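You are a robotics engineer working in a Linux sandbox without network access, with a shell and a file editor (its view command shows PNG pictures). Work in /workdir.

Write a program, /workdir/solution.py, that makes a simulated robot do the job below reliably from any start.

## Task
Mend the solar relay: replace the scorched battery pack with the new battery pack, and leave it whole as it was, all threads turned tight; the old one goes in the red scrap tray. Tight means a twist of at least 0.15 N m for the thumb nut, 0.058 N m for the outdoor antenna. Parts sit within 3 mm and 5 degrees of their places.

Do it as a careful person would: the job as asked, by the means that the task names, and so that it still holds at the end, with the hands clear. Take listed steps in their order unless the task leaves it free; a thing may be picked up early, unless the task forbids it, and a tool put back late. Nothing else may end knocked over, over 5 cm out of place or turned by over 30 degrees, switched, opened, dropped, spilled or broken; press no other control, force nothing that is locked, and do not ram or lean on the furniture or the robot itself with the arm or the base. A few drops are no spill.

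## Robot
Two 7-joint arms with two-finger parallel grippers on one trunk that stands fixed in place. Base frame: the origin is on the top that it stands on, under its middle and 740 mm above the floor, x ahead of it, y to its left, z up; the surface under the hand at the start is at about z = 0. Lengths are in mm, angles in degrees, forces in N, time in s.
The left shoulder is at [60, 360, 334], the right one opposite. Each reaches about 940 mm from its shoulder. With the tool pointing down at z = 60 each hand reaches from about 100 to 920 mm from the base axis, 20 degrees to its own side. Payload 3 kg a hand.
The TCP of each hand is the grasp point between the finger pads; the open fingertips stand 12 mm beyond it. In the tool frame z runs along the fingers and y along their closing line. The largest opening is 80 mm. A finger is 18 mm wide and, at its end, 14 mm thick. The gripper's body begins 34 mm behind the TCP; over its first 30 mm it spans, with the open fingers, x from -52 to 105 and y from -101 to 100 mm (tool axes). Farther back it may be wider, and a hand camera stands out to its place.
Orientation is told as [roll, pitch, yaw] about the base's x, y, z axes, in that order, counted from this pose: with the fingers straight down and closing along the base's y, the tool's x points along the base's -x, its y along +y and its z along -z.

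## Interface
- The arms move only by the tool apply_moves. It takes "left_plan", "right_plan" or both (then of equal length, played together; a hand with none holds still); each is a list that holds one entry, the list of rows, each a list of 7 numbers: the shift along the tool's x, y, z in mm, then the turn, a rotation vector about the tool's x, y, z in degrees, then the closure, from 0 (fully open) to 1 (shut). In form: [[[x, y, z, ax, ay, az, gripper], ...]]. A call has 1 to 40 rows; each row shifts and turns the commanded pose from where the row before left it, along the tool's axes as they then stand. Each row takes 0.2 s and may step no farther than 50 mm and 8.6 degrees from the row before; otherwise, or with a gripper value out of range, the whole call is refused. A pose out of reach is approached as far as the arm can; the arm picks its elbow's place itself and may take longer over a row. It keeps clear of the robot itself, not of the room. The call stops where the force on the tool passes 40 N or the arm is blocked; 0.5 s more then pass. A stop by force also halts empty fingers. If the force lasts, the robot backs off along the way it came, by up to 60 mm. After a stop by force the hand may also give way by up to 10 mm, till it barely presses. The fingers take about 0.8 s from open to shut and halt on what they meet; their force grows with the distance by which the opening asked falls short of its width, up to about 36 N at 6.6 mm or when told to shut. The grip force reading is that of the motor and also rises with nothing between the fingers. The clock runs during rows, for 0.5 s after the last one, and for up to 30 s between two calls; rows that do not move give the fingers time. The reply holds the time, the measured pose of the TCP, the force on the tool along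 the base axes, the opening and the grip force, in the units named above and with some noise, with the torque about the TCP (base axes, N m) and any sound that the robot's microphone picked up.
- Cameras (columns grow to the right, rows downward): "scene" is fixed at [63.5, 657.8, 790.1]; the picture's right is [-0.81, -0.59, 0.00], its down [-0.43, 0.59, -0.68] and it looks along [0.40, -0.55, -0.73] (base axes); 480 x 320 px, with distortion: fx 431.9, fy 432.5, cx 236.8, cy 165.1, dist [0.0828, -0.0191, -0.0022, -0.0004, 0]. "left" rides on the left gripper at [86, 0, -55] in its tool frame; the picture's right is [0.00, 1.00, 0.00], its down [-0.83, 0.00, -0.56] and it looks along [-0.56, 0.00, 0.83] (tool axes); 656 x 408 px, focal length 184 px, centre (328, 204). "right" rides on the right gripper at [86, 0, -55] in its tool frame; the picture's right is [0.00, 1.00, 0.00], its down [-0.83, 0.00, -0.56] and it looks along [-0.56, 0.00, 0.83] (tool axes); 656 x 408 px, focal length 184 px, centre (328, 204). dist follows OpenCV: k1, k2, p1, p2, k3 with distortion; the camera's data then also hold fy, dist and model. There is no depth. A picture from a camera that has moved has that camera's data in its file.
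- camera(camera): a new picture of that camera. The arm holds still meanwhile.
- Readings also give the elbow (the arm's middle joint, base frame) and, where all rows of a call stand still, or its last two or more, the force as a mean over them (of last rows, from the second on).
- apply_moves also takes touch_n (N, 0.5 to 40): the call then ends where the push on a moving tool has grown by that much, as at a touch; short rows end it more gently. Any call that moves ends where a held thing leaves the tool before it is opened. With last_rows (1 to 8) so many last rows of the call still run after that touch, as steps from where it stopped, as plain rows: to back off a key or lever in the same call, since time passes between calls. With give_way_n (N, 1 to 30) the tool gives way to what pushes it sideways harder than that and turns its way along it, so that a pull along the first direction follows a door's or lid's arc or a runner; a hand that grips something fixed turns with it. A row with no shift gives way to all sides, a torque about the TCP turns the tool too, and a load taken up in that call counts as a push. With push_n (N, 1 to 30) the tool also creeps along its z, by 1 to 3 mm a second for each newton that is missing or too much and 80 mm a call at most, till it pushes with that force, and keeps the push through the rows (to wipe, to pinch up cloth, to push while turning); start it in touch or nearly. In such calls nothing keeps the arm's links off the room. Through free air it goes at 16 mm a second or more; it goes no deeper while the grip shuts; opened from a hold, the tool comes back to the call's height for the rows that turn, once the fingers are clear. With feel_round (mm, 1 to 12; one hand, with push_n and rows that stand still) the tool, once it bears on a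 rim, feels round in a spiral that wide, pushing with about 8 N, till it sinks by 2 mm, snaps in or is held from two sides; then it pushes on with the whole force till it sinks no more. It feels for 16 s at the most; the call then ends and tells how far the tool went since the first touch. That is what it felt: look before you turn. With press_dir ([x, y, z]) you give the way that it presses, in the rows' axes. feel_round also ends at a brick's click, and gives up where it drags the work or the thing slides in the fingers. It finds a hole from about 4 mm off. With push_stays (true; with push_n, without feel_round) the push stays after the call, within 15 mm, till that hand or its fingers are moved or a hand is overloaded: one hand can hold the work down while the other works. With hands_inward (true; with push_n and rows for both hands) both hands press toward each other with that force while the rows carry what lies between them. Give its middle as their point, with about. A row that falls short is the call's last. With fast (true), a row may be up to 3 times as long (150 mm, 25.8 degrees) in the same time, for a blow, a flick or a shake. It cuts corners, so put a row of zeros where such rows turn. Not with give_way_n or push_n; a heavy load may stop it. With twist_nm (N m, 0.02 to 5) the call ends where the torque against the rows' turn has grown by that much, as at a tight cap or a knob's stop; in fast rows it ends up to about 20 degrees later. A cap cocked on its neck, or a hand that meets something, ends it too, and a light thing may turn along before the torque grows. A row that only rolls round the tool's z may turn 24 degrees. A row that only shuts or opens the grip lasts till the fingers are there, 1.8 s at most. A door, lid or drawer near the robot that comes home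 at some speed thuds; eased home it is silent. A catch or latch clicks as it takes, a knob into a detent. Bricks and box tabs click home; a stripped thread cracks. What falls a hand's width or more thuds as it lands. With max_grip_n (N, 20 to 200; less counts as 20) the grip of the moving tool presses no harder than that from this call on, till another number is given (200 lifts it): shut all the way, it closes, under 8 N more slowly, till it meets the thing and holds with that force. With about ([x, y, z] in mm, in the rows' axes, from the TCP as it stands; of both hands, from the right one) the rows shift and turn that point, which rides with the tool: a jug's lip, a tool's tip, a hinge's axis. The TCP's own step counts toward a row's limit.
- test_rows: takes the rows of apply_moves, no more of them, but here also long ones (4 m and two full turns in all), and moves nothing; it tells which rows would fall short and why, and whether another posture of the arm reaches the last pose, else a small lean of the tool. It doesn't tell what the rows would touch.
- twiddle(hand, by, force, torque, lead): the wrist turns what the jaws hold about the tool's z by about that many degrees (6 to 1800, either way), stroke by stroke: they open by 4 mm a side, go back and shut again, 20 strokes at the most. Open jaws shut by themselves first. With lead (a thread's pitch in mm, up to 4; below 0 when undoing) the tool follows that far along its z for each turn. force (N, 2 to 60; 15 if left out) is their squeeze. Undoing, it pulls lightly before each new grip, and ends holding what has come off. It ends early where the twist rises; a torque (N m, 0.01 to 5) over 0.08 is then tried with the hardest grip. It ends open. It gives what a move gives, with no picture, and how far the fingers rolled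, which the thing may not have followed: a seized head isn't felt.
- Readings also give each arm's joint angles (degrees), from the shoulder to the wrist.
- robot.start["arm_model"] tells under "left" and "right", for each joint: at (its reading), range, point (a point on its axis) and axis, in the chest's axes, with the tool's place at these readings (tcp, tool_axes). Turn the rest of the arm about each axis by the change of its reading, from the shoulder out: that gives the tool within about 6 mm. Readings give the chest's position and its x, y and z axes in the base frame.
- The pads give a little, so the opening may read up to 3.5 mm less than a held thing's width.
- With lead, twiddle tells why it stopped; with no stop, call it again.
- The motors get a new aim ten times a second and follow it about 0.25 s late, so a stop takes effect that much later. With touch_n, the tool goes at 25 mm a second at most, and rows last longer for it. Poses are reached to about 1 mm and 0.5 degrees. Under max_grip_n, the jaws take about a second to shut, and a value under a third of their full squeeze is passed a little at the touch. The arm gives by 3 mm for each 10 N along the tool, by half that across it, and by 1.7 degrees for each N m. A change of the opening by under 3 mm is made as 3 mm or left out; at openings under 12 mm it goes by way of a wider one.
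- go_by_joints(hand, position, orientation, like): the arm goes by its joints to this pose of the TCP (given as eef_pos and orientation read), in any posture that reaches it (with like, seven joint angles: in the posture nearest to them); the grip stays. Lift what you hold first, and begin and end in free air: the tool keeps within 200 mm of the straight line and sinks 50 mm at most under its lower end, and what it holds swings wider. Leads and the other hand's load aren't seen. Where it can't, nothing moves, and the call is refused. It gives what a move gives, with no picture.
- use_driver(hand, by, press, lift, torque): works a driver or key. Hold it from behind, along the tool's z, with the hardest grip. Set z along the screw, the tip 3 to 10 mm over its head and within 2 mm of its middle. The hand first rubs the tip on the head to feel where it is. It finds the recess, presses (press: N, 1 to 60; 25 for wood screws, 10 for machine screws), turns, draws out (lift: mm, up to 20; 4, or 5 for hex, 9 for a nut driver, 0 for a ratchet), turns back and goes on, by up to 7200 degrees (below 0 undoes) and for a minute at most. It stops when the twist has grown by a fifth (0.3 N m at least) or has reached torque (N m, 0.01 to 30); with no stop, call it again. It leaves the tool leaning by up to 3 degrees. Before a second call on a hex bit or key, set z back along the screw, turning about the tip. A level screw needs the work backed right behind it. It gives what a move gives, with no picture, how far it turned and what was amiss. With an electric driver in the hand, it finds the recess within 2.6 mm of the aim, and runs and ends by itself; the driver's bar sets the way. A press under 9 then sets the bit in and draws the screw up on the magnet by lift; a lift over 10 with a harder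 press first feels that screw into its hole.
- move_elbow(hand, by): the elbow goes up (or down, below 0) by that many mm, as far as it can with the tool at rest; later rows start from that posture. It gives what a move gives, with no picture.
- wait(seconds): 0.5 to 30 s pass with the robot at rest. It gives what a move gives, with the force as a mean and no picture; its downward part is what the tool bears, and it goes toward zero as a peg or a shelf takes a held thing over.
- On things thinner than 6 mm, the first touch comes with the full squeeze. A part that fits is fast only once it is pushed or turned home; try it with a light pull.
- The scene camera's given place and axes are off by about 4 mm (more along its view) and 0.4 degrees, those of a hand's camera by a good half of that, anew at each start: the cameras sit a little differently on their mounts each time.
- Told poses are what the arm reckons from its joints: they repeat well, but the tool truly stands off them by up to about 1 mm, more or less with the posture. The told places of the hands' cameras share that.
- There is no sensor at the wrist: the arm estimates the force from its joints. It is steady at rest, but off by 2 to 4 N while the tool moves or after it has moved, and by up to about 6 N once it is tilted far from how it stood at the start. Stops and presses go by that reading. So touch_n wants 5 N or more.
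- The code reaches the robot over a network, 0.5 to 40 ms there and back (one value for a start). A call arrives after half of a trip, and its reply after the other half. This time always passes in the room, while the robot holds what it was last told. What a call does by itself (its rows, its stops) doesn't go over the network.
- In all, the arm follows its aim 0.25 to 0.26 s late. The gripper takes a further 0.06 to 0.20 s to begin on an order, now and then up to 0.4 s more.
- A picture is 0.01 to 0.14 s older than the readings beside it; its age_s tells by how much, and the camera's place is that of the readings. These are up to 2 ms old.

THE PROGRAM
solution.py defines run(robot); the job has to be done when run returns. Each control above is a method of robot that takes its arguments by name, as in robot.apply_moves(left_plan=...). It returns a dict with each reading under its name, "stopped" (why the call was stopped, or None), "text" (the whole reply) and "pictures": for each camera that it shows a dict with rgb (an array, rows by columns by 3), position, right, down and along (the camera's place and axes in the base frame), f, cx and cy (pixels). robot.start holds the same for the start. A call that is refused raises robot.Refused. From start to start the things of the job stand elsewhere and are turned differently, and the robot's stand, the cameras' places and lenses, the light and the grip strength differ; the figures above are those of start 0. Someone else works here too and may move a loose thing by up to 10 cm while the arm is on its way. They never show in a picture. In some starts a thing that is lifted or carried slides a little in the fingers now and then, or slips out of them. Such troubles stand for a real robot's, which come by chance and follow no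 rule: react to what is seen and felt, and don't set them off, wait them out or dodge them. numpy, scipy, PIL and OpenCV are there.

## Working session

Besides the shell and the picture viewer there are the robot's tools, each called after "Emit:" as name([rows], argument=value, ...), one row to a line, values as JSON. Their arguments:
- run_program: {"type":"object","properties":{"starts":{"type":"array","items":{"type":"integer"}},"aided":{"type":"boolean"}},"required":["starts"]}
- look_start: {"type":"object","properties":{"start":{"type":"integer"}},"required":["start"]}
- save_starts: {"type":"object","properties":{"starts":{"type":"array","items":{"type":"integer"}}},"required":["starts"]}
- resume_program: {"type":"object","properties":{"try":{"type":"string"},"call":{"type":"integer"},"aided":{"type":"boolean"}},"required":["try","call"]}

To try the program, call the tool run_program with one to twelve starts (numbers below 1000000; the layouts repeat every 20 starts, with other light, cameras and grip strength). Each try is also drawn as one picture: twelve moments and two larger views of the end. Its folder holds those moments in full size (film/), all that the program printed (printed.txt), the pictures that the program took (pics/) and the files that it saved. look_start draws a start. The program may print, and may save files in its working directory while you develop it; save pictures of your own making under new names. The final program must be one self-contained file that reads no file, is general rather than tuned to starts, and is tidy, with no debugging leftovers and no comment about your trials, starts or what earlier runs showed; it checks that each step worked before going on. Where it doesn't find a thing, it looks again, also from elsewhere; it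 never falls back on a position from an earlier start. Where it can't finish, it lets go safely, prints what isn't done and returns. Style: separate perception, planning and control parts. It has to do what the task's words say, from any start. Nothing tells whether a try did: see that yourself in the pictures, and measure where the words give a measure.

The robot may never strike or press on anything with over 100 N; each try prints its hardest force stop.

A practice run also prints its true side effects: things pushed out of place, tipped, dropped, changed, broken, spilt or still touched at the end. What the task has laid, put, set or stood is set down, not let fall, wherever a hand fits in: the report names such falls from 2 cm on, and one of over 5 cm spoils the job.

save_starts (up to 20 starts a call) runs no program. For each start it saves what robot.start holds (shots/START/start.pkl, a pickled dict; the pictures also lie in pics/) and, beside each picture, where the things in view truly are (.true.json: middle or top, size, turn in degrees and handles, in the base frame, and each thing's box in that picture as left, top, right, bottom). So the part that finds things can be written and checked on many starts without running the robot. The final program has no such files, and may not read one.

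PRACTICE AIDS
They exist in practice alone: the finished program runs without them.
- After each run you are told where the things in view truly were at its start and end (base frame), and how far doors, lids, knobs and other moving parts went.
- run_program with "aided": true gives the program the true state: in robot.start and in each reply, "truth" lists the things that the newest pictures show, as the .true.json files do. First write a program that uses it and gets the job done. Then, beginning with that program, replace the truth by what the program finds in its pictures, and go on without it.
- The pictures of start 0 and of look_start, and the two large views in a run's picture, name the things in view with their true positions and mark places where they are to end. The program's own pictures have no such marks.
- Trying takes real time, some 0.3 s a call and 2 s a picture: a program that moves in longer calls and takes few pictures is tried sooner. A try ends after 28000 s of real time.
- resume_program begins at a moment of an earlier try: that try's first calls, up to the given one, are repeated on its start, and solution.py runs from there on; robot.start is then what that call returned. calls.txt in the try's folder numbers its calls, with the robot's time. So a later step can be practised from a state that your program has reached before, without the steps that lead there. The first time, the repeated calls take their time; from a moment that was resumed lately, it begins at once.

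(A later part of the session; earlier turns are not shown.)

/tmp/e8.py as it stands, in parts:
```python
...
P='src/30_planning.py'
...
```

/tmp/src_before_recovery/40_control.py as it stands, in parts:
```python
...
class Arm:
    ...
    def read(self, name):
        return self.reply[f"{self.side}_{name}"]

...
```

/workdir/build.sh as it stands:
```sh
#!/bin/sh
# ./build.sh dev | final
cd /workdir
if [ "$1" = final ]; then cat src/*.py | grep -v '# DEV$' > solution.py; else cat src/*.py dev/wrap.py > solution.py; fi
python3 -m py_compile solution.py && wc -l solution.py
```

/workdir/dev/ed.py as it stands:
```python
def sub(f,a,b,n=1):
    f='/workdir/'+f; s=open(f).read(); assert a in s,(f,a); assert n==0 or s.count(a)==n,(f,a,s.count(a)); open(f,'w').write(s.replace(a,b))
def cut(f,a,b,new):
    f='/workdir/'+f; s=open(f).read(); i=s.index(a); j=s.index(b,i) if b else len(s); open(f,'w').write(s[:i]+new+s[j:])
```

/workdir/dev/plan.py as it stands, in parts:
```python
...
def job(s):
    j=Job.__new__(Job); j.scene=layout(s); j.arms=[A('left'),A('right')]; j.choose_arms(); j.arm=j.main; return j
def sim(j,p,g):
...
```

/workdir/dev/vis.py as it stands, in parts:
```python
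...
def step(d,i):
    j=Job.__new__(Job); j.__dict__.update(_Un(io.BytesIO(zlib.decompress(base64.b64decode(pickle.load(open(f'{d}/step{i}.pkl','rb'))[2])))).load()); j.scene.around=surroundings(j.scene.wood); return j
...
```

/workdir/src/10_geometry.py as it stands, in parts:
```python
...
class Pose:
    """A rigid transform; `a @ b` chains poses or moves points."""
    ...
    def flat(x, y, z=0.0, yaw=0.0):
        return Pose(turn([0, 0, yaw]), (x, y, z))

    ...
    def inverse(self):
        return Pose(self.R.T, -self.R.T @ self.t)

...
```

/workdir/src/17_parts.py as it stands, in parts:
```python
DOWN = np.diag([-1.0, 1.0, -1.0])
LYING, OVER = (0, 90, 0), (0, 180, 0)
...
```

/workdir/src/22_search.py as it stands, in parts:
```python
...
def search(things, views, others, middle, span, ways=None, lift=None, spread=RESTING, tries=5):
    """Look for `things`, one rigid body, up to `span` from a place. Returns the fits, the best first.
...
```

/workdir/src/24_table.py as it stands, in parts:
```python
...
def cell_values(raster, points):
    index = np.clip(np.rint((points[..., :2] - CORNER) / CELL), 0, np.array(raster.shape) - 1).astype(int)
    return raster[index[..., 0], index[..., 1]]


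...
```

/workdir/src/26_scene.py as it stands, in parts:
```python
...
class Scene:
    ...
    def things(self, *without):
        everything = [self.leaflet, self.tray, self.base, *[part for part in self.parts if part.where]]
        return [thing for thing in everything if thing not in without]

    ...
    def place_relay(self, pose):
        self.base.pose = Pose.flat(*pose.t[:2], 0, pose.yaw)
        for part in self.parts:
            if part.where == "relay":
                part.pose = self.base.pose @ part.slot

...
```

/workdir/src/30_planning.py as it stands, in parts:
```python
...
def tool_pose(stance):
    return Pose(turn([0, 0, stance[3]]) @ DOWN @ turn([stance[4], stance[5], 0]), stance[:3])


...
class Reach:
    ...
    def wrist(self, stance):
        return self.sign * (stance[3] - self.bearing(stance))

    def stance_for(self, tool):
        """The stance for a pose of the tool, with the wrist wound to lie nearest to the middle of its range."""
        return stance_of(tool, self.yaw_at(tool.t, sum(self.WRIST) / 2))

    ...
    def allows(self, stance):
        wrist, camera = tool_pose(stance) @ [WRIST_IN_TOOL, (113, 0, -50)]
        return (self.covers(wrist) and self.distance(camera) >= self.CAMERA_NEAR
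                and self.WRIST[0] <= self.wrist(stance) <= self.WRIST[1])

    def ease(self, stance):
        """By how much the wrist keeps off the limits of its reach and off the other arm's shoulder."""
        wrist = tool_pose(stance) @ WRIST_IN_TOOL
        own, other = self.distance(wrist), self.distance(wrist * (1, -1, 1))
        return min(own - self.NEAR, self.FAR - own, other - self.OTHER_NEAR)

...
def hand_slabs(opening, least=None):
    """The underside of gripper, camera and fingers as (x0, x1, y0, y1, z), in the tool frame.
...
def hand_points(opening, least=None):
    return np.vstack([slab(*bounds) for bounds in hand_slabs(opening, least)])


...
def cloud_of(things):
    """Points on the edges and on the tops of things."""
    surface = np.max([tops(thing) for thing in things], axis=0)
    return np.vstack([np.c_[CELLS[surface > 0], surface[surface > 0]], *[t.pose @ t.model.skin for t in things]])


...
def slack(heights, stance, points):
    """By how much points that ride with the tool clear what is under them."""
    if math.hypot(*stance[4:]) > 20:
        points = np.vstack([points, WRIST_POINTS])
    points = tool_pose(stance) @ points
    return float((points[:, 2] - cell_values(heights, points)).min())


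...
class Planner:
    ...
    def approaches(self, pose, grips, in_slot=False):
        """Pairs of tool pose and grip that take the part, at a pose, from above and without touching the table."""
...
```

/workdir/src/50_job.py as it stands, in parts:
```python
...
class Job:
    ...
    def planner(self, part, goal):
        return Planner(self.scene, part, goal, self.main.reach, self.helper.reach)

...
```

```bash
cd /workdir && cat dev/vis.py | head -60; cat dev/stuck.py; cat src/24_table.py src/15_models.py; cat dev/plan.py
```

```text
import json,glob,sys,os
import numpy as np, cv2
G=globals()
for f in sorted(glob.glob('/workdir/src/*.py')): exec(open(f).read(),G)
def log(*a): print(*a)
def report(tag,name,fit,thing): print(tag,name,f'q{fit.quality:.2f} e{fit.edges:.2f} a{fit.area:.2f} n{fit.count}',fit.pose.t-thing.pose.t,round(fit.pose.tilt,1))
def load(path,mount,w,tcp=None):
    p=json.load(open(path[:-4]+'.json')); p['rgb']=cv2.imread(path)[...,::-1]
    R=np.column_stack([p['right'],p['down'],p['along']]); v=View(p,mount,tcp if tcp is not None else (Pose(R,p['position'])@CAMERA_IN_TOOL.inverse()).t,w); v.name=os.path.basename(path); return v
def draw(v,things,others=(),s=3,pad=15,crop=True,hand=False):
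    im=cv2.resize((np.clip(v.image,0,1)*255).astype(np.uint8),None,fx=s,fy=s,interpolation=cv2.INTER_CUBIC)
    pts,pix,nr,col=outline(v,things,others)
    if hand:
        g=np.mgrid[0:656:3,0:408:3].reshape(2,-1).T.astype(float); c=v.cast(g,[])[1]
        for q in g[c==HAND]: cv2.circle(im,tuple(((q+.5)*s).astype(int)),1,(255,0,255),-1)
    if len(pix):
        off,conf=trace(v,pix,nr,col,2.5)
        for q,o,c in zip(pix,off,conf):
            cv2.circle(im,tuple(np.rint(((q+.5)*s-.5)*16).astype(int)),18,(0,255,0) if abs(o)<.9 and c>.25 else (255,0,255) if c>.25 else (0,255,255),-1,cv2.LINE_AA,4)
    if crop:
        c=np.clip(v.project(np.vstack([t.pose@t.model.corners for t in things])),0,v.size-1)
        lo=np.maximum(c.min(0)-pad,0).astype(int)*s; hi=(c.max(0)+pad).astype(int)*s
        im=im[lo[1]:hi[1],lo[0]:hi[0]]
    return np.ascontiguousarray(im[::-1,::-1])
def sheet(ims,out='/workdir/pics/m.png',W=1400,H=None):
    if H: ims=[cv2.resize(i,None,fx=min(H/i.shape[0],W/i.shape[1]),fy=min(H/i.shape[0],W/i.shape[1]),interpolation=cv2.INTER_AREA) for i in ims]
    x=y=h=0; pl=[]
    for i in ims:
        if x+i.shape[1]>W and x: x=0; y+=h; h=0
        pl.append((x,y)); x+=i.shape[1]+3; h=max(h,i.shape[0]+3)
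    S=np.zeros((y+h,max(a+i.shape[1] for (a,b),i in zip(pl,ims)),3),np.uint8)
    for (a,b),i in zip(pl,ims): S[b:b+i.shape[0],a:a+i.shape[1]]=i
    cv2.imwrite(out,S[...,::-1])
def ortho(v,pose,z,lx,ly,s=6):
    X,Y=np.meshgrid(np.arange(-lx*s/2,lx*s/2)/s,-np.arange(-ly*s/2,ly*s/2)/s)
    px=v.project(pose@np.stack([X,Y,np.full(X.shape,z)],-1)).astype(np.float32)
    im=(np.clip(cv2.remap(v.image,px,None,cv2.INTER_CUBIC),0,1)*255).astype(np.uint8)
    for k in range(-int(lx/20)*10,int(lx/2)+1,10):
        for j in range(-int(ly/20)*10,int(ly/2)+1,10): cv2.circle(im,(int(lx*s/2+k*s),int(ly*s/2-j*s)),3 if k==0 or j==0 else 1,(0,255,0),-1)
    return im

import pickle,time
np.set_printoptions(precision=1,suppress=True)
F=Pose.flat
def runviews(d,mounts=None):
    mounts=mounts or {'left':Mount(),'right':Mount()}
    P=pickle.load(open(d+'/pics.pkl','rb')); fs=sorted(f for f in glob.glob(d+'/pics/*.png') if not os.path.basename(f).startswith('000'))
    vs=[]
    for p,f in zip(P,fs):
        v=load(f,mounts[p['side']],p['w'],p['pos']); v.truth=p['truth']; v.side=p['side']; v.n=p['n']; vs.append(v)
    return vs
def state(d,i):
    """view i of a run with the believed scene before it was used"""
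    P=pickle.load(open(d+'/pics.pkl','rb')); fs=sorted(f for f in glob.glob(d+'/pics/*.png') if not os.path.basename(f).startswith('000'))
    fs.sort(key=lambda f:int(os.path.basename(f).split('_')[0])); fs=fs[-len(P):]; p=P[i]; m=Mount(); m.error=Pose(*p['mount']); m.known=True
    v=load(fs[i],m,p['w'],p['pos']); v.truth=p['truth']; sc=Scene()
    sc.base.pose=Pose(*p['base']); sc.tray.pose=Pose(*p['tray']); sc.leaflet=p['leaflet'] and Thing('leaflet',LEAFLET,Pose(*p['leaflet']))
    for q,(w,R,t) in zip(sc.parts,p['parts']): q.where=w; q.pose=Pose(R,t)
    return v,sc
def held_views(d):
exec(open('/workdir/dev/vis.py').read())
import re
def log(*a): pass
def report(*a): pass
def stuck(d):
    """job, part, goal at the end of a run that found no grip (cached)"""
    steps=sorted(int(os.path.basename(f)[4:-4]) for f in glob.glob(d+'/step*.pkl')); s=steps[-1]; j=step(d,s); sc=j.scene
    for a in j.arms: a.reach=Reach(a.side)
    for p,q in zip(sc.parts,relay_parts()): p.__dict__.update({k:v for k,v in q.__dict__.items() if k not in('pose','where')})
    name=re.findall(r'TROUBLE there is no way to grip the (.*)',open(d+'/log.txt').read())[0]
    pics=locates(d)[-1][0]; vs,sc2,part2=lost_state(d,pics,name); k=[0,1,2,3,4,5,6,7,8,9,7,6,5,4,3,2,1,0][s-1]; k=k if sc2.parts[k].name==name else sc2.parts.index(part2)
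    sc.base.pose,sc.tray.pose=sc2.base.pose,sc2.tray.pose
    for p,q in zip(sc.parts,sc2.parts): p.pose,p.where=q.pose,q.where
    part=sc.parts[k]
    if os.path.exists(d+'/stuck.pkl'): R,t,part.where=pickle.load(open(d+'/stuck.pkl','rb')); part.pose=Pose(R,t)
    else: sc.locate(part,vs,part.centre,40); pickle.dump((part.pose.R,part.pose.t,part.where),open(d+'/stuck.pkl','wb'))
    return j,part,'table' if s<9 else 'tray' if s==9 else 'relay'
def why(d):
    j,part,goal=stuck(d); return explain(d,j,part,goal)
def explain(d,j,part,goal):
    pl=j.planner(part,goal); sc=j.scene; t0=time.time(); c=pl.pick(j.arm.stance)
    s=f'{d} {part.name} {part.where} c {part.centre.round()} inbase {(sc.base.pose.inverse()@part.centre).round()} t {time.time()-t0:.0f} '
    if c: return s+f'OK {c[1].round()} cost {c[2].cost} land {pl.landing(c[2])[1]:.0f}'
    t0=time.time(); sh=pl.shove(j.arm.stance); s+=f'SHOVE {sh and np.round(sh[1:]).tolist()} t {time.time()-t0:.0f} '
    cloud,h=pl.shapes(); near=[t for t in sc.things(part,sc.leaflet) if np.linalg.norm(t.centre-part.centre)<170]; flat=list(pl.approaches(part.pose,part.upright_grips(False)+part.leaning_grips))
    free=[x for x in flat if misses(x[0],x[1].opening,cloud) and pl.is_safe(x[1])]
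    al=[(r,r.stance_for(t),g) for t,g in free for r in (pl.main,pl.helper) if r.allows(r.stance_for(t))]
    sl=sorted(slack(h,s_,hand_points(g.opening)) for r,s_,g in al)
    return s+f'flat {len(flat)} free {len(free)} allowed {len(al)} slack {np.round(sl[-1:])} dead {len(pl.dead_ends)} near '+','.join(f'{t.name}{np.linalg.norm(t.centre-part.centre):.0f}' for t in near if t.name!='relay' and getattr(t,"where","")!='relay')
if __name__=='__main__':
    from multiprocessing import Pool
    with Pool(2) as p:
        for r in p.imap(why,sys.argv[1:]): print(r)
CELL = 4.0
CORNER = np.array([-100.0, -700.0])
CELLS = np.mgrid[:250, :375].transpose(1, 2, 0) * CELL + CORNER


def cell_values(raster, points):
    index = np.clip(np.rint((points[..., :2] - CORNER) / CELL), 0, np.array(raster.shape) - 1).astype(int)
    return raster[index[..., 0], index[..., 1]]


def grown(raster, by):
    size = 2 * round(by / CELL) + 1
    return cv2.dilate(raster, cv2.getStructuringElement(cv2.MORPH_ELLIPSE, (size, size)) if size > 3 else None)


def tops(thing):
    """Raster of how high a thing stands over the table."""
    near = np.linalg.norm(CELLS - thing.centre[:2], axis=-1) < thing.model.radius + CELL
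    sky = np.r_[thing.centre[:2], 1e5]
    rays = unit(np.c_[CELLS[near], np.zeros(near.sum())] - sky)
    reach = np.min([solid.hit(thing.pose.inverse() @ sky, rays @ thing.pose.R)[0]
                    for solid in thing.model.solids], axis=0)
    raster = np.zeros(CELLS.shape[:2], np.float32)
    raster[near] = np.maximum(sky[2] + reach * rays[:, 2], 0)
    return raster


def surroundings(wood):
    """Raster of the robot's own posts, of the wall behind the table and of what may stand beside it."""
    raster = np.max([tops(fixture) for fixture in FIXTURES], axis=0)
    sides = np.flatnonzero(wood.sum(0) > 25)
    raster[:, :sides[0]] = raster[:, sides[-1]:] = 320
    raster[np.flatnonzero(wood.sum(1) > 20)[-1] - 3:] = 2000
    return raster


def height_map(things, around):
    """Raster of how high anything stands over the table, a little oversize."""
    raster = np.max([around, *[grown(tops(thing), 4) if thing.model is LEAFLET else tops(thing)
                               for thing in things]], axis=0)
    return grown(raster + np.float32(3) * (raster > 0), 4)


def plausibility(thing, surface):
    """How likely a thing lies as it does on a raster of heights: it is neither sunk in nor left to fall."""
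    points = thing.pose @ thing.model.skin
    sunk = (points[:, 2] < cell_values(-grown(-surface, 4), points) - 3).mean()
    feet = points[points[:, 2] < cell_values(grown(surface, 4), points) + 2.5] - thing.centre
    borne = len(feet) > 0 and (feet @ ring(1, 0).T).max(0).min() > -2
    return (1 if borne else 0.75) * (1 - sunk) ** 2


def bare_wood(views):
    """Raster of the table top: true where some picture shows bare wood."""
    points = np.dstack([CELLS, np.zeros(CELLS.shape[:2])])
    seen = [look_up(view, cv2.blur(view.fit[WOOD], (3, 3)) * usable_pixels(view, [], HAND), points) for view in views]
    wood = (np.max(seen, axis=0) > 0.5).astype(np.uint8)
    return cv2.morphologyEx(wood, cv2.MORPH_OPEN, np.ones((3, 3), np.uint8)) > 0


def find_leaflet(wood, views):
    """The standing leaflet hides a strip of wood, with bare wood before it and at both ends."""
    along = np.linspace(-200, 200, 21)
    hidden = np.array([(x, y, 0) for x in along for y in (-90, -70, -40)])
    before = np.array([(x, -103, 0) for x in along])
    beside = np.array([(x, y, 0) for x in (-220, 220) for y in (-100, -90, -75)])
    places = CELLS[110:230:2, 50:300:2].reshape(-1, 2)
    best, pose = 0.0, None
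    for yaw in range(-130, -49, 2):
        share = [cell_values(wood, places[:, None] + (Pose.flat(0, 0, 0, yaw) @ points)[:, :2]).mean(1)
                 for points in (hidden, before, beside)]
        score = (1 - share[0]) ** 2 * share[1] * (0.2 + 0.8 * share[2])
        if score.max() > best:
            best, pose = score.max(), Pose.flat(*places[score.argmax()], 0, yaw)
    if best < 0.35:
        return None
    return fit_pose([Thing("leaflet", LEAFLET, pose)], views, reaches=(12, 8, 5, 3)).things[0]


STUDS = ((44, 0), (-44, 0))
POST = (-70, 26)
STUD_TOP = 76
PITCH = 1.0
ALL_ROUND = tuple(range(0, 360, 15))

BASE = Model(
    [box(GREY, 184.3, 100, 5, 10, cut=3, bevel=0.7, marks=[(ANY, rect(72, 41.6, 10))])]
    + [box(DARK, 164.3, 3.4, 10, 13.35, y=side * 42.3) for side in (1, -1)]
    + [box(DARK, 3.4, 80, 10, 13.35, x=side * 84.4) for side in (1, -1)]
    + [rod(ANY, [(4.6, 10), (4.6, STUD_TOP)], x, y, 10, traced=False) for x, y in (*STUDS, POST)], 6)
COVER = Model(
    [box(GREY, 180.3, 96, 0, 57, cut=2, bevel=0.4,
         marks=[(NAVY, rect(125.1, 17.6, 57, 10.1, side * 35.1)) for side in (1, -1)]
         + [(DARK, ring(3.6, 57, x, y, 10)) for x, y in STUDS] + [(DARK, ring(4.15, 57, *POST, 10))]),
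     box(GREY, 14, 44, 57, 75, traced=False)], 6)
NUT = Model([rod(BLUE, [(12.9, 4.8), (12.9, 15.45), (12.35, 16)], marks=[(HOLE, ring(3, 16, n=10))]),
             rod(BLUE, [(7.2, 0), (7.2, 4.8)]), rod(HOLE, [(3, -0.01), (3, 0.01)], n=10)], 3, period=0)
ANTENNA = Model([rod(DARK, [(5.4, 24.2), (4.93, 92.8), (2.9, 96)], n=12),
                 rod(DARK, [(7.3, 0), (7.3, 24.2)], n=12)], 3, period=0)
SLEEVE = Model([rod(WHITE, [(8, 0), (8, 14)], marks=[(HOLE, ring(3.4, 14, n=10))]),
                rod(HOLE, [(3.4, -0.01), (3.4, 0.01)], n=10)], 2.5, period=0)
CLAMP = Model([box(ORANGE, 107.4, 20, 0, 4, cut=1.5, marks=[(ANY, ring(3.4, 4, x, y, 10)) for x, y in STUDS]),
               box(ORANGE, 39.1, 13, 4, 15, bevel=0.4)], 3, period=180)
BOARD = Model([box(RED, 111.5, 43.9, 0, 1.6, cut=1.5, marks=[(ANY, ring(3.7, 1.6, x, y, 10)) for x, y in STUDS]),
               box(RED, 30.5, 23.9, 1.6, 12.25, marks=[(WHITE, rect(30.3, 23.7, 12.25))])], 4, period=180)
NEW_PACK = Model([box(BLUE, 67.9, 37.8, 0, 20, cut=1.5, bevel=1.7,
                      marks=[(WHITE, rect(39.3, 20, 20, -7)), (YELLOW, rect(7.7, 16.6, 20, 22.6))])], 3)
OLD_PACK = Model([box(BROWN, 67.6, 37.3, 0, 20, cut=1.5, bevel=1.9,
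                      marks=[(WHITE, rect(23, 20, 20, -15.3)), (SOOT, ring(12.5, 20, 13.5))])], 3)
TRAY_FLOOR = 4
TRAY = Model([box(RED, 139.3, 99.5, 0, TRAY_FLOOR, cut=3, traced=False)]
             + [box(RED, 135, 3.3, TRAY_FLOOR, 23.6, y=side * 48.1) for side in (1, -1)]
             + [box(RED, 3.3, 95, TRAY_FLOOR, 23.6, x=side * 68) for side in (1, -1)], 6, period=180)
LEAFLET = Model([Solid(GREY, rect(420, 170, 0, y=-11), rect(420, 2, 265, y=39))], 14)
MAST = Model([rod(ANY, [(55, 0), (55, 60)]), box(ANY, 190, 64, 60, 107, x=-27), box(ANY, 140, 44, 107, 900, x=-60)], 50)
SHOULDER = Model([rod(ANY, [(100, 0), (100, 900)])], 50)
FIXTURES = [Thing("mast", MAST, Pose()), *[Thing("shoulder", SHOULDER, Pose.flat(60, y)) for y in (360, -360)]]


import json,glob,time,sys
for f in sorted(glob.glob('src/*.py')): exec(open(f).read())
def log(*a): pass
np.set_printoptions(precision=0,suppress=True)
EXTRA={(2,'red scrap tray'):(330,-200,-90),(18,'red scrap tray'):(291,-341,-60),(19,'new battery pack'):(147,80,-10)}
def layout(s):
    tr={}
    for c in ('scene','left','right'):
        for t in json.load(open(f'shots/{s}/pics/000_{c}.true.json'))['things']:
            if 'centre' in t: tr[t['name']]=(*t['centre'][:2],t['yaw'])
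    P=lambda n:(lambda v:Pose.flat(v[0],v[1],0,v[2]))(tr.get(n) or EXTRA[s,n])
    sc=Scene(); sc.leaflet=Thing('leaflet',LEAFLET,P('leaflet')); sc.tray.pose=P('red scrap tray'); sc.new_pack.pose=P('new battery pack'); sc.place_relay(P('relay base'))
    sc.wood=(np.abs(CELLS[...,1]-50)<560)&(CELLS[...,0]>0)&(CELLS[...,0]<700); sc.around=surroundings(sc.wood); sc.wood&=sc.heights()==0
    return sc
class A:
    def __init__(s,side): s.reach=Reach(side); s.side=side; s.stance=s.reach.rest
def job(s):
    j=Job.__new__(Job); j.scene=layout(s); j.arms=[A('left'),A('right')]; j.choose_arms(); j.arm=j.main; return j
def sim(j,p,g):
    out=''
    for k in range(5):
        c=j.planner(p,g).pick(j.main.stance)
        if c is None: return out+f' NOPICK({p.name},{g})'
        r,st,gr=c
        if p.turns and p.where=='relay': sw=j.sweep(p,st); out+=f' sw{sw[1]-sw[0]:.0f}'
        p.where='hand'; c=j.planner(p,g).put(r,gr,r.wrist(st))
        if c is None: return out+f' NOPUT({p.name},{g})'
        w,s2,t=c
        if w!=g or r is not j.main.reach or gr.cost or t.tilt>1: out+=f" [{p.name}>{w} {'M' if r is j.main.reach else 'H'} c{gr.cost:.0f} w{gr.width} lean{st[4:]}{s2[4:]} t{t.tilt:.0f}]"
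        elif g=='table': out+=f' {np.linalg.norm(t.t-j.scene.base.pose.t):.0f}'
        p.pose=t if w=='relay' else settled(p,t,4*(w=='tray')); p.where=w if p.pose.tilt<1 else 'astray'
        if p.where==g: return out
    return out+' LOOP'
def one(s):
    j=job(s); sc=j.scene; out=f'{s} {j.main.side}'; t0=time.time()
    for p,g in [(p,'table') for p in sc.parts[:-2]]+[(sc.old_pack,'tray')]+[(p,'relay') for p in [sc.new_pack]+sc.parts[:-2][::-1]]:
        out+=sim(j,p,g)
        if p is sc.old_pack:
            h=sc.heights(); im=cv2.applyColorMap(np.uint8(np.clip(np.sqrt(h)*16,0,255)),cv2.COLORMAP_JET)[20:215,50:310][::-1,::-1]; im=cv2.putText(im.copy(),str(s),(5,190),0,.6,(255,255,255),2)
    return out+f' {time.time()-t0:.1f}s',im
if __name__=='__main__':
    from multiprocessing import Pool
    R=Pool(4).map(one,range(20)); ims=[r[1] for r in R]; print('\n'.join(r[0] for r in R))
    cv2.imwrite('pics/m.png',np.vstack([np.hstack(ims[i:i+5]) for i in range(0,20,5)]))
```

View /workdir/runs/044_start1104/film.png

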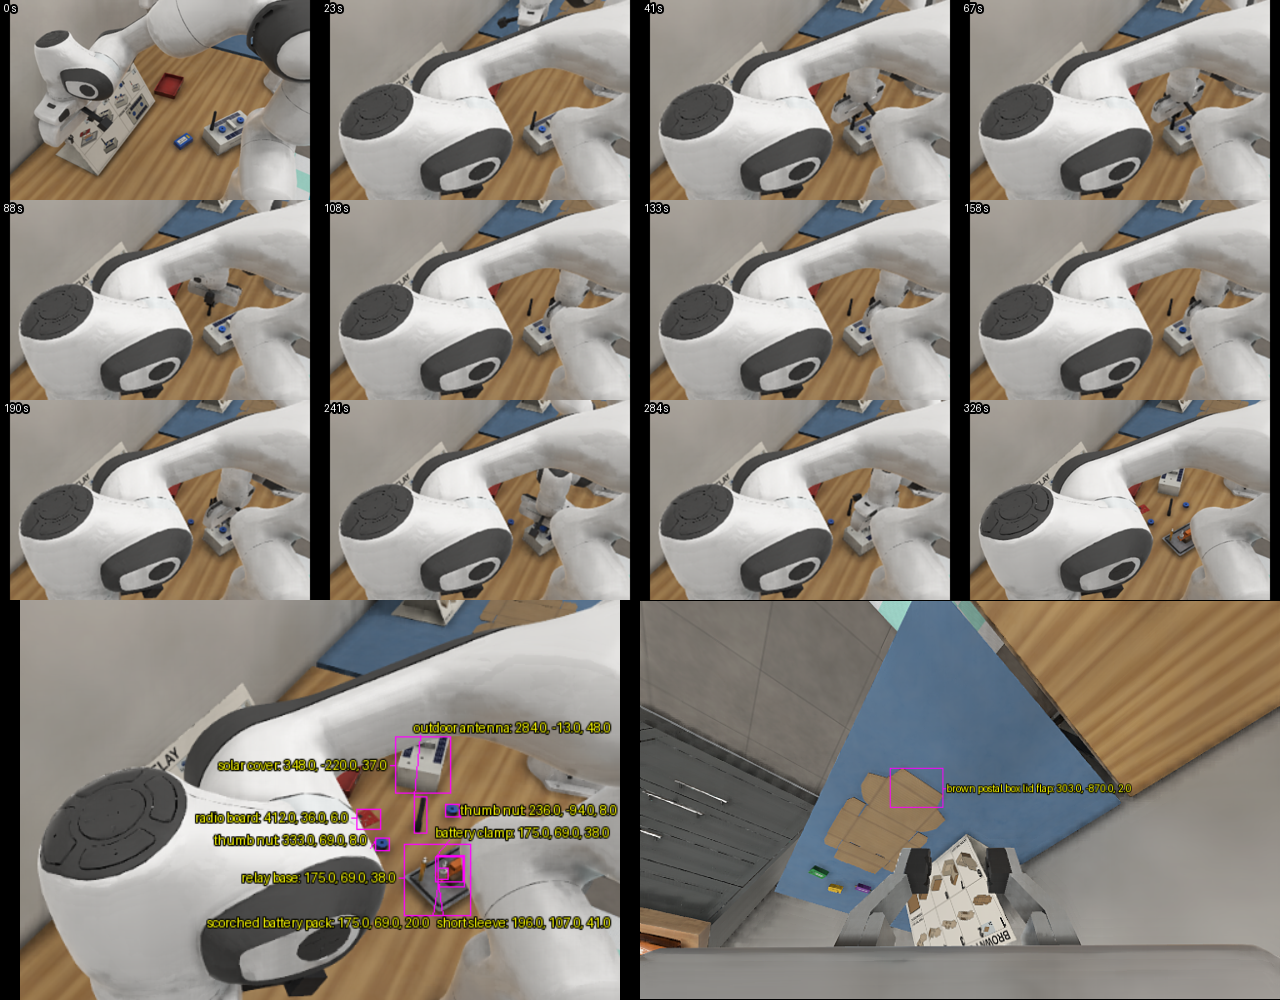

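```bash
cd /workdir && cat > /tmp/a.py <<'E'
exec(open('/workdir/dev/vis.py').read())
d='runs/044_start1104'
j=step(d,6); sc=j.scene
part=sc.parts[5]; pl=j.planner(part,'table'); r=j.main.reach
print(part.pose.t, sc.base.pose.t, sc.base.pose.yaw)
for tool,g in pl.approaches(part.pose,pl.usual_grips,True):
    s=r.stance_for(tool); P=tool_pose(s)@hand_points(g.opening); k=(P[:,2]-cell_values(pl.round_relay,P)).argmin()
    print(s, r.wrist(s), r.allows(s), slack(pl.round_relay,s,hand_points(g.opening)), P[k], r.ease(s))
E
python3 /tmp/a.py; grep -n "def step" -A12 dev/vis.py
```

```text
[154.5  30.8  34. ] [175.3  69.6   0. ] -118.25145176749808
[154.5  30.8  48.5 241.7  -0.    0. ] -165.33960860902573 True -13.5 [73.1 37.1 96.5] 117.08747278415558
[154.5  30.8  48.5  61.7  -0.    0. ] 14.66039139097424 True -13.5 [73.1 37.1 96.5] 117.08747278415558
66:def step(d,i):
67-    j=Job.__new__(Job); j.__dict__.update(_Un(io.BytesIO(zlib.decompress(base64.b64decode(pickle.load(open(f'{d}/step{i}.pkl','rb'))[2])))).load()); j.scene.around=surroundings(j.scene.wood); return j
68-def locates(d):
69-    """(pic indices, step) of each locate in a run"""
70-    import re
71-    out=[]; pics=[]; step=0
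72-    for l in open(d+'/log.txt'):
73-        if l.startswith('====='): step=int(l.split()[1])
74-        m=re.match(r'#\d+ pic (\d+)',l)
75-        if m: pics.append(int(m[1]))
76-        if re.match(r'LOST|RETRY|DROP|  settled|   locate ',l) and not l.startswith('   locate '): pics=[]
77-        if l.startswith('   locate '): out.append((pics[-3:],step,l.split(' q ')[0][10:])); pics=[]
78-    return out
```

```bash
cd /workdir && cat >> /tmp/a.py <<'E'
for k in (5,6):
    p=sc.parts[k]; cloud=cloud_of(sc.things(p,sc.leaflet))
    out=[]
    for yaw in range(-60,61,10):
        tool=sc.base.pose@p.slot@Pose.flat(0,0,p.height,yaw)@Pose(DOWN)
        # horizontal margin only
        m=0
        for mm in np.arange(0,12,.5):
            local=tool.inverse()@cloud; x,y,z=local.T
            if any(((z<low)&(x0-mm<x)&(x<x1+mm)&(y0-mm<y)&(y<y1+mm)).any() for x0,x1,y0,y1,low in hand_slabs(28,15)): break
            m=mm
        s=r.stance_for(tool)
        out.append((yaw,m,round(slack(pl.round_relay,s,hand_points(28)))))
    print(k,out)
E
python3 /tmp/a.py | tail -2; grep -n "yaws" src/*.py
```

```text
5 [(-60, 0, 36), (-50, np.float64(1.5), 36), (-40, np.float64(3.0), 36), (-30, np.float64(3.0), 36), (-20, np.float64(2.5), 36), (-10, np.float64(2.5), 36), (0, np.float64(3.0), -14), (10, np.float64(2.5), -28), (20, np.float64(2.5), -28), (30, np.float64(3.0), -28), (40, np.float64(3.0), -28), (50, np.float64(1.5), -28), (60, 0, -28)]
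6 [(-60, 0, 36), (-50, np.float64(1.5), 36), (-40, np.float64(3.0), 36), (-30, np.float64(3.0), 36), (-20, np.float64(2.5), 36), (-10, np.float64(2.5), 36), (0, np.float64(3.0), 36), (10, np.float64(2.5), 36), (20, np.float64(2.0), 36), (30, 0, 36), (40, 0, 36), (50, 0, 36), (60, 0, 36)]
src/17_parts.py:20:    slot: its place in the relay. height, opening, width, yaws: of its usual grip from above.
src/17_parts.py:28:    def __init__(self, name, model, slot, height, opening, width, yaws=ALL_ROUND, ways=(), holds=(),
src/17_parts.py:32:        self.height, self.opening, self.width, self.yaws = height, opening, width, yaws
src/17_parts.py:44:                for yaw in (self.yaws if self.model.period else [0]) for shift in shifts
src/17_parts.py:81:    cover = dict(height=71, opening=32, width=13.9, yaws=(90, 270), tip=6, holds=[(ALONG, 13.9, on_axis(70))])
src/17_parts.py:82:    board = dict(height=15.3, opening=42, width=22.9, yaws=(0, 180), ways=[OVER], tip=18,
src/17_parts.py:85:    sleeve = dict(height=14.5, opening=28, width=15.1, yaws=(0, 180), ways=[LYING], tip=24,
src/17_parts.py:87:    clamp = dict(height=17.3, opening=28, width=13.0, yaws=(0, 180), ways=[(105, 0, 0), (-105, 0, 0), OVER], tip=42,
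src/17_parts.py:90:    pack = dict(height=23.4, opening=54, width=37.4, yaws=(0, 180), tip=24,
src/22_search.py:115:        yaws = np.arange(0, max(1, model.period if abs(lying.R[2, 2]) > 0.99 else 360), 10)
src/22_search.py:116:        likely = np.argsort(-share)[:45000 // len(yaws)]
src/22_search.py:120:        scores = np.array([quick_scores(probe, places, yaw, views, masks) for yaw in yaws])
src/22_search.py:124:            fine = {yaw: quick_scores(probe, close, yaw, views, masks) for yaw in yaws[i] + np.arange(-6, 7, 3)}
src/22_search.py:129:            scores[np.ix_(np.abs(wrap(yaws - yaws[i], 10 * len(yaws))) < 45, near)] = -1
src/30_planning.py:262:        return [end @ Pose.flat(0, 0, 0, yaw) for end in ends for yaw in (self.part.yaws if in_slot else ALL_ROUND)]
src/40_control.py:155:        """Turn a threaded part by regripped strokes between two yaws. Returns the angle that a stop left undone."""
src/50_job.py:177:        """The widest span of yaws through which the hand can turn at a stance."""
```

```bash
cd /workdir && python3 - <<'E'
exec(open('dev/ed.py').read())
sub('src/17_parts.py',"width=15.1, yaws=(0, 180), ways=[LYING], tip=24,","width=15.1, yaws=(-15, 0, 15, 165, 180, 195), ways=[LYING], tip=24,")
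E
cat > dev/jitter.py <<'E'
exec(open('/workdir/dev/plan.py').read().split("if __name__")[0])
def one(a):
    s,seed,shift,yaw=a; rng=np.random.default_rng(1000*s+seed); j=job(s); sc=j.scene; out=''; b0=sc.base.pose
    for k,(p,g) in enumerate([(p,'table') for p in sc.parts[:-2]]+[(sc.old_pack,'tray')]+[(p,'relay') for p in [sc.new_pack]+sc.parts[:-2][::-1]]):
        if k in (0,3,16): sc.place_relay(Pose.flat(*(b0.t[:2]+rng.uniform(-shift,shift,2)),0,b0.yaw+rng.uniform(-yaw,yaw)))
        try: o=sim(j,p,g)
        except Trouble as e: o=f' TROUBLE {e}'
        if re.search('NOP|LOOP|TROUBLE',o): return f'{s}:{seed} step {k+1} {o} relay {sc.base.pose.t[:2]} {sc.base.pose.yaw:.0f} was {b0.t[:2]} {b0.yaw:.0f}'
        m=re.search(r'sw(\d+)',o)
        if m and int(m[1])<100: out+=f' step{k+1} sw{m[1]}'
    return out and f'{s}:{seed} {out}'
import re
if __name__=='__main__':
    from multiprocessing import Pool
    n,shift,yaw=map(int,sys.argv[1:4]); L=list(map(int,sys.argv[4:])) or range(20)
    for r in Pool(2).imap(one,[(s,k,shift,yaw) for s in L for k in range(n)]):
        if r: print(r,flush=True)
E
time OMP_NUM_THREADS=1 python3 dev/jitter.py 8 12 8; grep -l "weak relay\|weak cover" runs/*/log.txt | wc -l; grep -h "follow \(relay\|cover\).*moved" runs/*/log.txt | python3 -c "
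import sys,re,numpy as np
for l in sys.stdin:
    m=re.search(r'q ([\d.]+).*moved \[(.*?)\] (\S+)',l); v=np.array(eval(m[2]))
    if np.linalg.norm(v)>25 and float(m[1])>.5: print(l[:120].rstrip())
" | head -20
```

```text
3:1  step1 sw98
3:2  step1 sw98
3:3  step1 sw78
3:4  step1 sw98
3:5  step1 sw88
3:6  step1 sw98
3:7  step1 sw78
6
real	5m13.114s
user	10m3.363s
sys	0m10.377s
```

```bash
cd /workdir && grep -h -A2 "weak relay\|weak cover" runs/*/log.txt | cut -c1-150 | head -30; echo; grep -H "weak [a-z ]* 0\.[01]" runs/0[34]*/log.txt | grep -v "039_\|held" | awk -F: '{print $2}' | sed 's/ 0\..*//' | sort | uniq -c; cat dev/x_drop.py; cat dev/drops.sh
```

```text
  weak relay 0.47
   follow cover q 0.47 e 0.51 n 198 moved [0.7, 1.1, -0.0] 0.5 tilt 0.0 ERR [0.5, 1.0, 0.5] -0.5 tilt 0
#114 ap r 192.0 245.0 150.5 82.4 | 0.1 0.1 -102.9 F -3.0 2.1 0.4 T -0.06 w 24.4 J -148
--
  weak cover 0.33
   follow cover q 0.33 e 0.37 n 184 moved [0.9, 2.9, 0.0] -0.1 tilt 0.0 ERR [1.1, 2.7, -9.5] 0.4 tilt 0
===== 5 board table call 181 t 300
--
  weak relay 0.1
   follow cover q 0.79 e 0.83 n 216 moved [9.5, -1.9, -0.0] 2.1 tilt 0.0 ERR [0.5, 0.3, 0.5] 0.1 tilt 0
   seated thumb nut q 0.76 e 0.95 n 37 moved [-0.2, -0.1, -0.5] 6.4 tilt 1.1 ERR [0.1, 0.3, -0.5] - tilt 0
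--
  weak relay 0.02
   follow relay q 0.02 e 0.06 n 1298 moved [-0.1, -0.7, -0.0] -0.1 tilt 0.0 ERR [-0.0, 0.2, -0.0] 0.4 tilt 0
   follow antenna q 0.87 e 1.0 n 159 moved [0.2, 0.4, -0.0] -8.6 tilt 0.0 ERR [0.3, 0.7, -0.0] - tilt 0
--
  weak relay 0.02
   follow relay q 0.02 e 0.07 n 1327 moved [1.1, -1.1, 0.0] -0.3 tilt 0.0 ERR [-0.1, -0.5, 0.0] -0.6 tilt 0
   follow antenna q 0.88 e 0.99 n 174 moved [-0.2, -1.2, -0.0] -6.5 tilt 0.0 ERR [-0.3, -1.1, -0.0] - tilt 0
--
  weak relay 0.31
   follow relay q 0.31 e 0.58 n 1420 moved [-0.6, 0.4, -0.0] -0.0 tilt 0.0 ERR [0.6, 0.3, -0.0] 0.2 tilt 0
   follow antenna q 0.8 e 0.99 n 153 moved [-0.9, 1.1, -0.0] -11.4 tilt 0.0 ERR [-0.4, 0.0, -0.0] - tilt 0

      2   weak antenna
      3   weak board
      2   weak clamp
      7   weak old pack
      3   weak relay
      4   weak sleeve
      2   weak tray

import random as _rd
DROP_P, DROP_STEPS, DROP_ROWS = 0.3, None, (3, 16)
_drop = dict(left=None, step=0, job=None, rng=None)
_take_up, _play = Job.take_up, Arm.play
def _taken(job, part, grip):
    _drop['job'] = job
    if _drop['rng'] is None: _drop['rng'] = _rd.Random(str(PROXY.start['right_eef_pos']) + str(PROXY.start['left_eef_pos']) + SALT)
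    _drop['left'] = None
    if _drop['step'] != _step[0]:
        _drop['step'] = _step[0]
        if _drop["rng"].random() < DROP_P or _step[0] in (DROP_STEPS or ()):
            _drop['left'] = _drop['rng'].randint(*DROP_ROWS)
    _take_up(job, part, grip)
def _played(arm, stances, **g):
    job = _drop['job']
    if job and job.load and _drop['left'] is not None and not g:
        k = _drop['left']
        if k < len(stances):
            _drop['left'] = None
            part = stances[:k + 3]
            rows, arm.commanded = arm._rows(part); arm.stance = np.array(part[-1], float)
            for r in rows[k:]: r[6] = max(0, 1 - (arm.width + 8) / 80)
            rows += [[0] * 6 + [rows[-1][6]]] * 3
            arm.reply = arm.robot.apply_moves(**{f'{arm.side}_plan': [rows]})
            log('DROP', job.load.name, 'from', part[k][:3])
            raise Lost()
        _drop['left'] -= len(stances)
    return _play(arm, stances, **g)
Job.take_up, Arm.play = _taken, _played
SALT = ''
#!/bin/sh
# steps with a drop, condensed
for d in "$@"; do echo "--- $d"; awk '/^=====/{s=$2;p=0} /^DROP|^LOST/{if(!p)printf "\nS%s ",s;p=1} p&&/^DROP/{printf "%s ",$0} p&&/^   locate/{sub(/.* q /,"q");sub(/ e .*\] -?[0-9.]+ tilt/," t");printf "{%s} ",$0} p&&/settled/{printf "%s ",$2} p&&/plan pick/{printf "pick(c%s) ",$(NF-1)} p&&/plan put/{printf "put(%s t%d) ",$3,$NF} p&&/^(RETRY|LOST|BLOCKED|NOT SEATED|== make)|pick (blocked|missed)/{printf "%s ",($1=="pick"?$2:$1)} /TROUBLE|Error/{printf "\n!! S%s %s",s,$0}END{print ""}' $d/log.txt | grep -v '^$' | cut -c1-${W:-420}; done
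```

```bash
cd /workdir && ./build.sh final && cp solution.py dev/safe_final.py && ./build.sh dev && cat dev/x_drop.py >> solution.py && echo "DROP_P=0.2; DROP_STEPS=(); DROP_ROWS=(3,12)" >> solution.py
```

```text
2149 solution.py
2270 solution.py
```

Emit:
run_program(starts=[408,409,410,411,412,413,414,415], aided=true)

```text
start 408: the program ran to its end; ended at 1080 s after 705 calls; force stops 0; side effects: none; picture: runs/045_start408/film.png
truly, at the start (base frame, mm): relay base middle [386.0, 166.0, 38.0], turned -85.0 degrees; solar cover middle [386.0, 166.0, 47.0], turned -85.0 degrees; new battery pack middle [303.0, 365.0, 10.0], turned 140.0 degrees; thumb nut middle [382.0, 210.0, 75.0], turned -85.0 degrees; thumb nut middle [389.0, 122.0, 75.0], turned -85.0 degrees; outdoor antenna middle [406.0, 238.0, 115.0], turned -85.0 degrees; red scrap tray top [362.0, -110.0, 4.0], turned -106.0 degrees; leaflet middle [597.0, 183.0, 133.0], turned -80.0 degrees; red scrap tray middle [362.0, -110.0, 12.0], turned -106.0 degrees
truly, at the end (base frame, mm): relay base middle [385.0, 166.0, 38.0], turned -85.0 degrees; solar cover middle [385.0, 166.0, 47.0], turned -85.0 degrees; thumb nut middle [381.0, 210.0, 75.0], turned 163.0 degrees; thumb nut middle [309.0, 91.0, 8.0], turned 151.0 degrees; outdoor antenna middle [251.0, 165.0, 48.0], turned 114.0 degrees; scorched battery pack middle [362.0, -109.0, 14.0], turned -106.0 degrees; red scrap tray top [362.0, -110.0, 4.0], turned -106.0 degrees
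Not done: the thumb nut could not be moved; the antenna is not in the relay; the thumb nut is not in the relay

start 409: the program ran to its end; ended at 1125 s after 722 calls; force stops 0; side effects: none; picture: runs/045_start409/film.png
truly, at the start (base frame, mm): relay base middle [209.0, -123.0, 38.0], turned -123.0 degrees; solar cover middle [209.0, -123.0, 47.0], turned -123.0 degrees; new battery pack middle [197.0, 105.0, 10.0], turned 70.0 degrees; thumb nut middle [233.0, -86.0, 75.0], turned -123.0 degrees; thumb nut middle [185.0, -160.0, 75.0], turned -123.0 degrees; outdoor antenna middle [269.0, -78.0, 115.0], turned -123.0 degrees; red scrap tray top [378.0, -341.0, 4.0], turned -84.0 degrees; leaflet middle [588.0, 48.0, 133.0], turned -90.0 degrees; red scrap tray middle [378.0, -341.0, 12.0], turned -84.0 degrees
truly, at the end (base frame, mm): relay base middle [213.0, -116.0, 38.0], turned -128.0 degrees; solar cover middle [214.0, -116.0, 47.0], turned -128.0 degrees; thumb nut middle [240.0, -81.0, 75.0], turned 134.0 degrees; thumb nut middle [186.0, -151.0, 75.0], turned 171.0 degrees; outdoor antenna middle [276.0, -76.0, 115.0], turned 66.0 degrees; scorched battery pack middle [377.0, -323.0, 14.0], turned -83.0 degrees; red scrap tray top [378.0, -342.0, 4.0], turned -84.0 degrees
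The relay is mended.

start 410: the program ran to its end; ended at 950 s after 575 calls; force stops 0; side effects: none; picture: runs/045_start410/film.png
truly, at the start (base frame, mm): relay base middle [390.0, -63.0, 38.0], turned -175.0 degrees; solar cover middle [390.0, -63.0, 47.0], turned -175.0 degrees; new battery pack middle [344.0, 131.0, 10.0], turned -9.0 degrees; thumb nut middle [434.0, -59.0, 75.0], turned -175.0 degrees; thumb nut middle [346.0, -66.0, 75.0], turned -175.0 degrees; outdoor antenna middle [462.0, -83.0, 115.0], turned -175.0 degrees; red scrap tray top [408.0, -223.0, 4.0], turned -117.0 degrees; leaflet middle [649.0, 16.0, 133.0], turned -82.0 degrees; red scrap tray middle [408.0, -223.0, 12.0], turned -117.0 degrees
truly, at the end (base frame, mm): relay base middle [355.0, -53.0, 38.0], turned -170.0 degrees; solar cover middle [355.0, -54.0, 47.0], turned -170.0 degrees; thumb nut middle [398.0, -46.0, 75.0], turned -137.0 degrees; thumb nut middle [332.0, 52.0, 8.0], turned 88.0 degrees; outdoor antenna middle [476.0, 84.0, 48.0], turned -3.0 degrees; scorched battery pack middle [407.0, -224.0, 14.0], turned 62.0 degrees; red scrap tray top [408.0, -223.0, 4.0], turned -117.0 degrees
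Not done: the thumb nut does not get tight; the antenna is not in the relay; the thumb nut is not in the relay; the thumb nut is not in the relay

start 411: the program ran to its end; ended at 507 s after 328 calls; force stops 0; side effects: none; picture: runs/045_start411/film.png
truly, at the start (base frame, mm): relay base middle [349.0, 88.0, 38.0], turned -99.0 degrees; solar cover middle [349.0, 88.0, 47.0], turned -99.0 degrees; new battery pack middle [430.0, 301.0, 10.0], turned 17.0 degrees; thumb nut middle [356.0, 132.0, 75.0], turned -99.0 degrees; thumb nut middle [342.0, 45.0, 75.0], turned -99.0 degrees; outdoor antenna middle [386.0, 153.0, 115.0], turned -99.0 degrees; leaflet middle [663.0, 69.0, 133.0], turned -90.0 degrees; red scrap tray middle [408.0, -233.0, 12.0], turned -79.0 degrees
truly, at the end (base frame, mm): relay base middle [349.0, 86.0, 38.0], turned -99.0 degrees; battery clamp middle [349.0, 86.0, 38.0], turned -98.0 degrees; short sleeve middle [378.0, 87.0, 17.0], turned -81.0 degrees; short sleeve middle [476.0, 148.0, 7.0], turned -154.0 degrees; radio board middle [284.0, 277.0, 6.0], turned -140.0 degrees; solar cover middle [172.0, -12.0, 37.0], turned -80.0 degrees; new battery pack middle [349.0, 86.0, 20.0], turned -99.0 degrees; thumb nut middle [461.0, -28.0, 8.0], turned 176.0 degrees; thumb nut middle [236.0, 132.0, 8.0], turned 58.0 degrees; outdoor antenna middle [475.0, 51.0, 48.0], turned 71.0 degrees; scorched battery pack middle [408.0, -233.0, 14.0], turned -79.0 degrees; red scrap tray top [408.0, -233.0, 4.0], turned -79.0 degrees
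Not done: there is no way to grip the sleeve; the antenna is not in the relay; the thumb nut is not in the relay; the thumb nut is not in the relay; the cover is not in the relay; the board is not in the relay; the sleeve is not in the relay; the sleeve is not in the relay

start 412: the program ran to its end; ended at 807 s after 655 calls; force stops 0; side effects: none; picture: runs/045_start412/film.png
truly, at the start (base frame, mm): relay base middle [280.0, 54.0, 38.0], turned -122.0 degrees; solar cover middle [280.0, 54.0, 47.0], turned -122.0 degrees; new battery pack middle [361.0, 225.0, 10.0], turned 145.0 degrees; thumb nut middle [304.0, 91.0, 75.0], turned -122.0 degrees; thumb nut middle [257.0, 17.0, 75.0], turned -122.0 degrees; outdoor antenna middle [339.0, 99.0, 115.0], turned -122.0 degrees; red scrap tray top [445.0, -263.0, 4.0], turned -105.0 degrees; leaflet middle [549.0, 72.0, 133.0], turned -95.0 degrees; red scrap tray middle [445.0, -263.0, 12.0], turned -105.0 degrees
truly, at the end (base frame, mm): relay base middle [280.0, 53.0, 38.0], turned -119.0 degrees; battery clamp middle [280.0, 54.0, 38.0], turned -119.0 degrees; short sleeve middle [259.0, 15.0, 41.0], turned -159.0 degrees; solar cover middle [281.0, 54.0, 47.0], turned -119.0 degrees; thumb nut middle [301.0, 92.0, 75.0], turned 165.0 degrees; thumb nut middle [332.0, -108.0, 8.0], turned -161.0 degrees; outdoor antenna middle [379.0, -44.0, 48.0], turned 2.0 degrees; scorched battery pack middle [446.0, -263.0, 14.0], turned -105.0 degrees; red scrap tray top [445.0, -263.0, 4.0], turned -105.0 degrees; red scrap tray middle [445.0, -263.0, 12.0], turned -105.0 degrees; leaflet middle [549.0, 72.0, 133.0], turned -95.0 degrees
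Not done: there is no place for the thumb nut; the antenna is not in the relay; the thumb nut is not in the relay

start 413: the program ran to its end; ended at 900 s after 549 calls; force stops 0; side effects: none; picture: runs/045_start413/film.png
truly, at the start (base frame, mm): relay base middle [279.0, 93.0, 38.0], turned -136.0 degrees; solar cover middle [279.0, 93.0, 47.0], turned -136.0 degrees; new battery pack middle [290.0, 276.0, 10.0], turned 172.0 degrees; thumb nut middle [310.0, 123.0, 75.0], turned -136.0 degrees; thumb nut middle [247.0, 62.0, 75.0], turned -136.0 degrees; outdoor antenna middle [347.0, 123.0, 115.0], turned -136.0 degrees; red scrap tray top [341.0, -278.0, 4.0], turned -93.0 degrees; leaflet middle [569.0, -28.0, 133.0], turned -102.0 degrees
truly, at the end (base frame, mm): relay base middle [281.0, 94.0, 38.0], turned -133.0 degrees; solar cover middle [281.0, 94.0, 47.0], turned -133.0 degrees
The relay is mended.

start 414: the program ran to its end; ended at 1105 s after 721 calls; force stops 0; side effects: none; picture: runs/045_start414/film.png
truly, at the start (base frame, mm): relay base middle [365.0, 67.0, 38.0], turned -93.0 degrees; solar cover middle [365.0, 67.0, 47.0], turned -93.0 degrees; new battery pack middle [432.0, 249.0, 10.0], turned 156.0 degrees; thumb nut middle [367.0, 111.0, 75.0], turned -93.0 degrees; thumb nut middle [362.0, 23.0, 75.0], turned -93.0 degrees; outdoor antenna middle [395.0, 135.0, 115.0], turned -93.0 degrees; red scrap tray top [324.0, -364.0, 4.0], turned -79.0 degrees; leaflet middle [657.0, -48.0, 133.0], turned -96.0 degrees
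truly, at the end (base frame, mm): relay base middle [368.0, 71.0, 38.0], turned -98.0 degrees; solar cover middle [368.0, 71.0, 47.0], turned -98.0 degrees; thumb nut middle [374.0, 115.0, 75.0], turned -148.0 degrees; thumb nut middle [362.0, 28.0, 75.0], turned 119.0 degrees; outdoor antenna middle [403.0, 137.0, 115.0], turned 151.0 degrees; scorched battery pack middle [320.0, -346.0, 14.0], turned -79.0 degrees; red scrap tray top [324.0, -364.0, 4.0], turned -79.0 degrees
The relay is mended.

start 415: the program ran to its end; ended at 1007 s after 678 calls; force stops 0; side effects: none; picture: runs/045_start415/film.png
truly, at the start (base frame, mm): relay base middle [319.0, 29.0, 38.0], turned -82.0 degrees; solar cover middle [319.0, 29.0, 47.0], turned -82.0 degrees; new battery pack middle [445.0, 34.0, 10.0], turned 46.0 degrees; thumb nut middle [312.0, 73.0, 75.0], turned -82.0 degrees; thumb nut middle [325.0, -14.0, 75.0], turned -82.0 degrees; outdoor antenna middle [334.0, 102.0, 115.0], turned -82.0 degrees; red scrap tray top [533.0, -307.0, 4.0], turned -121.0 degrees; leaflet middle [610.0, 44.0, 133.0], turned -92.0 degrees; red scrap tray middle [533.0, -307.0, 12.0], turned -121.0 degrees
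truly, at the end (base frame, mm): relay base middle [254.0, 82.0, 38.0], turned -171.0 degrees; solar cover middle [254.0, 81.0, 47.0], turned -171.0 degrees; new battery pack middle [254.0, 82.0, 20.0], turned -171.0 degrees; thumb nut middle [397.0, 210.0, 8.0], turned 154.0 degrees; outdoor antenna middle [428.0, -109.0, 48.0], turned 71.0 degrees; scorched battery pack middle [533.0, -307.0, 14.0], turned -121.0 degrees; red scrap tray top [533.0, -307.0, 4.0], turned -121.0 degrees
Not done: the thumb nut does not get tight; the antenna is not in the relay; the thumb nut is not in the relay; the thumb nut is not in the relay
```

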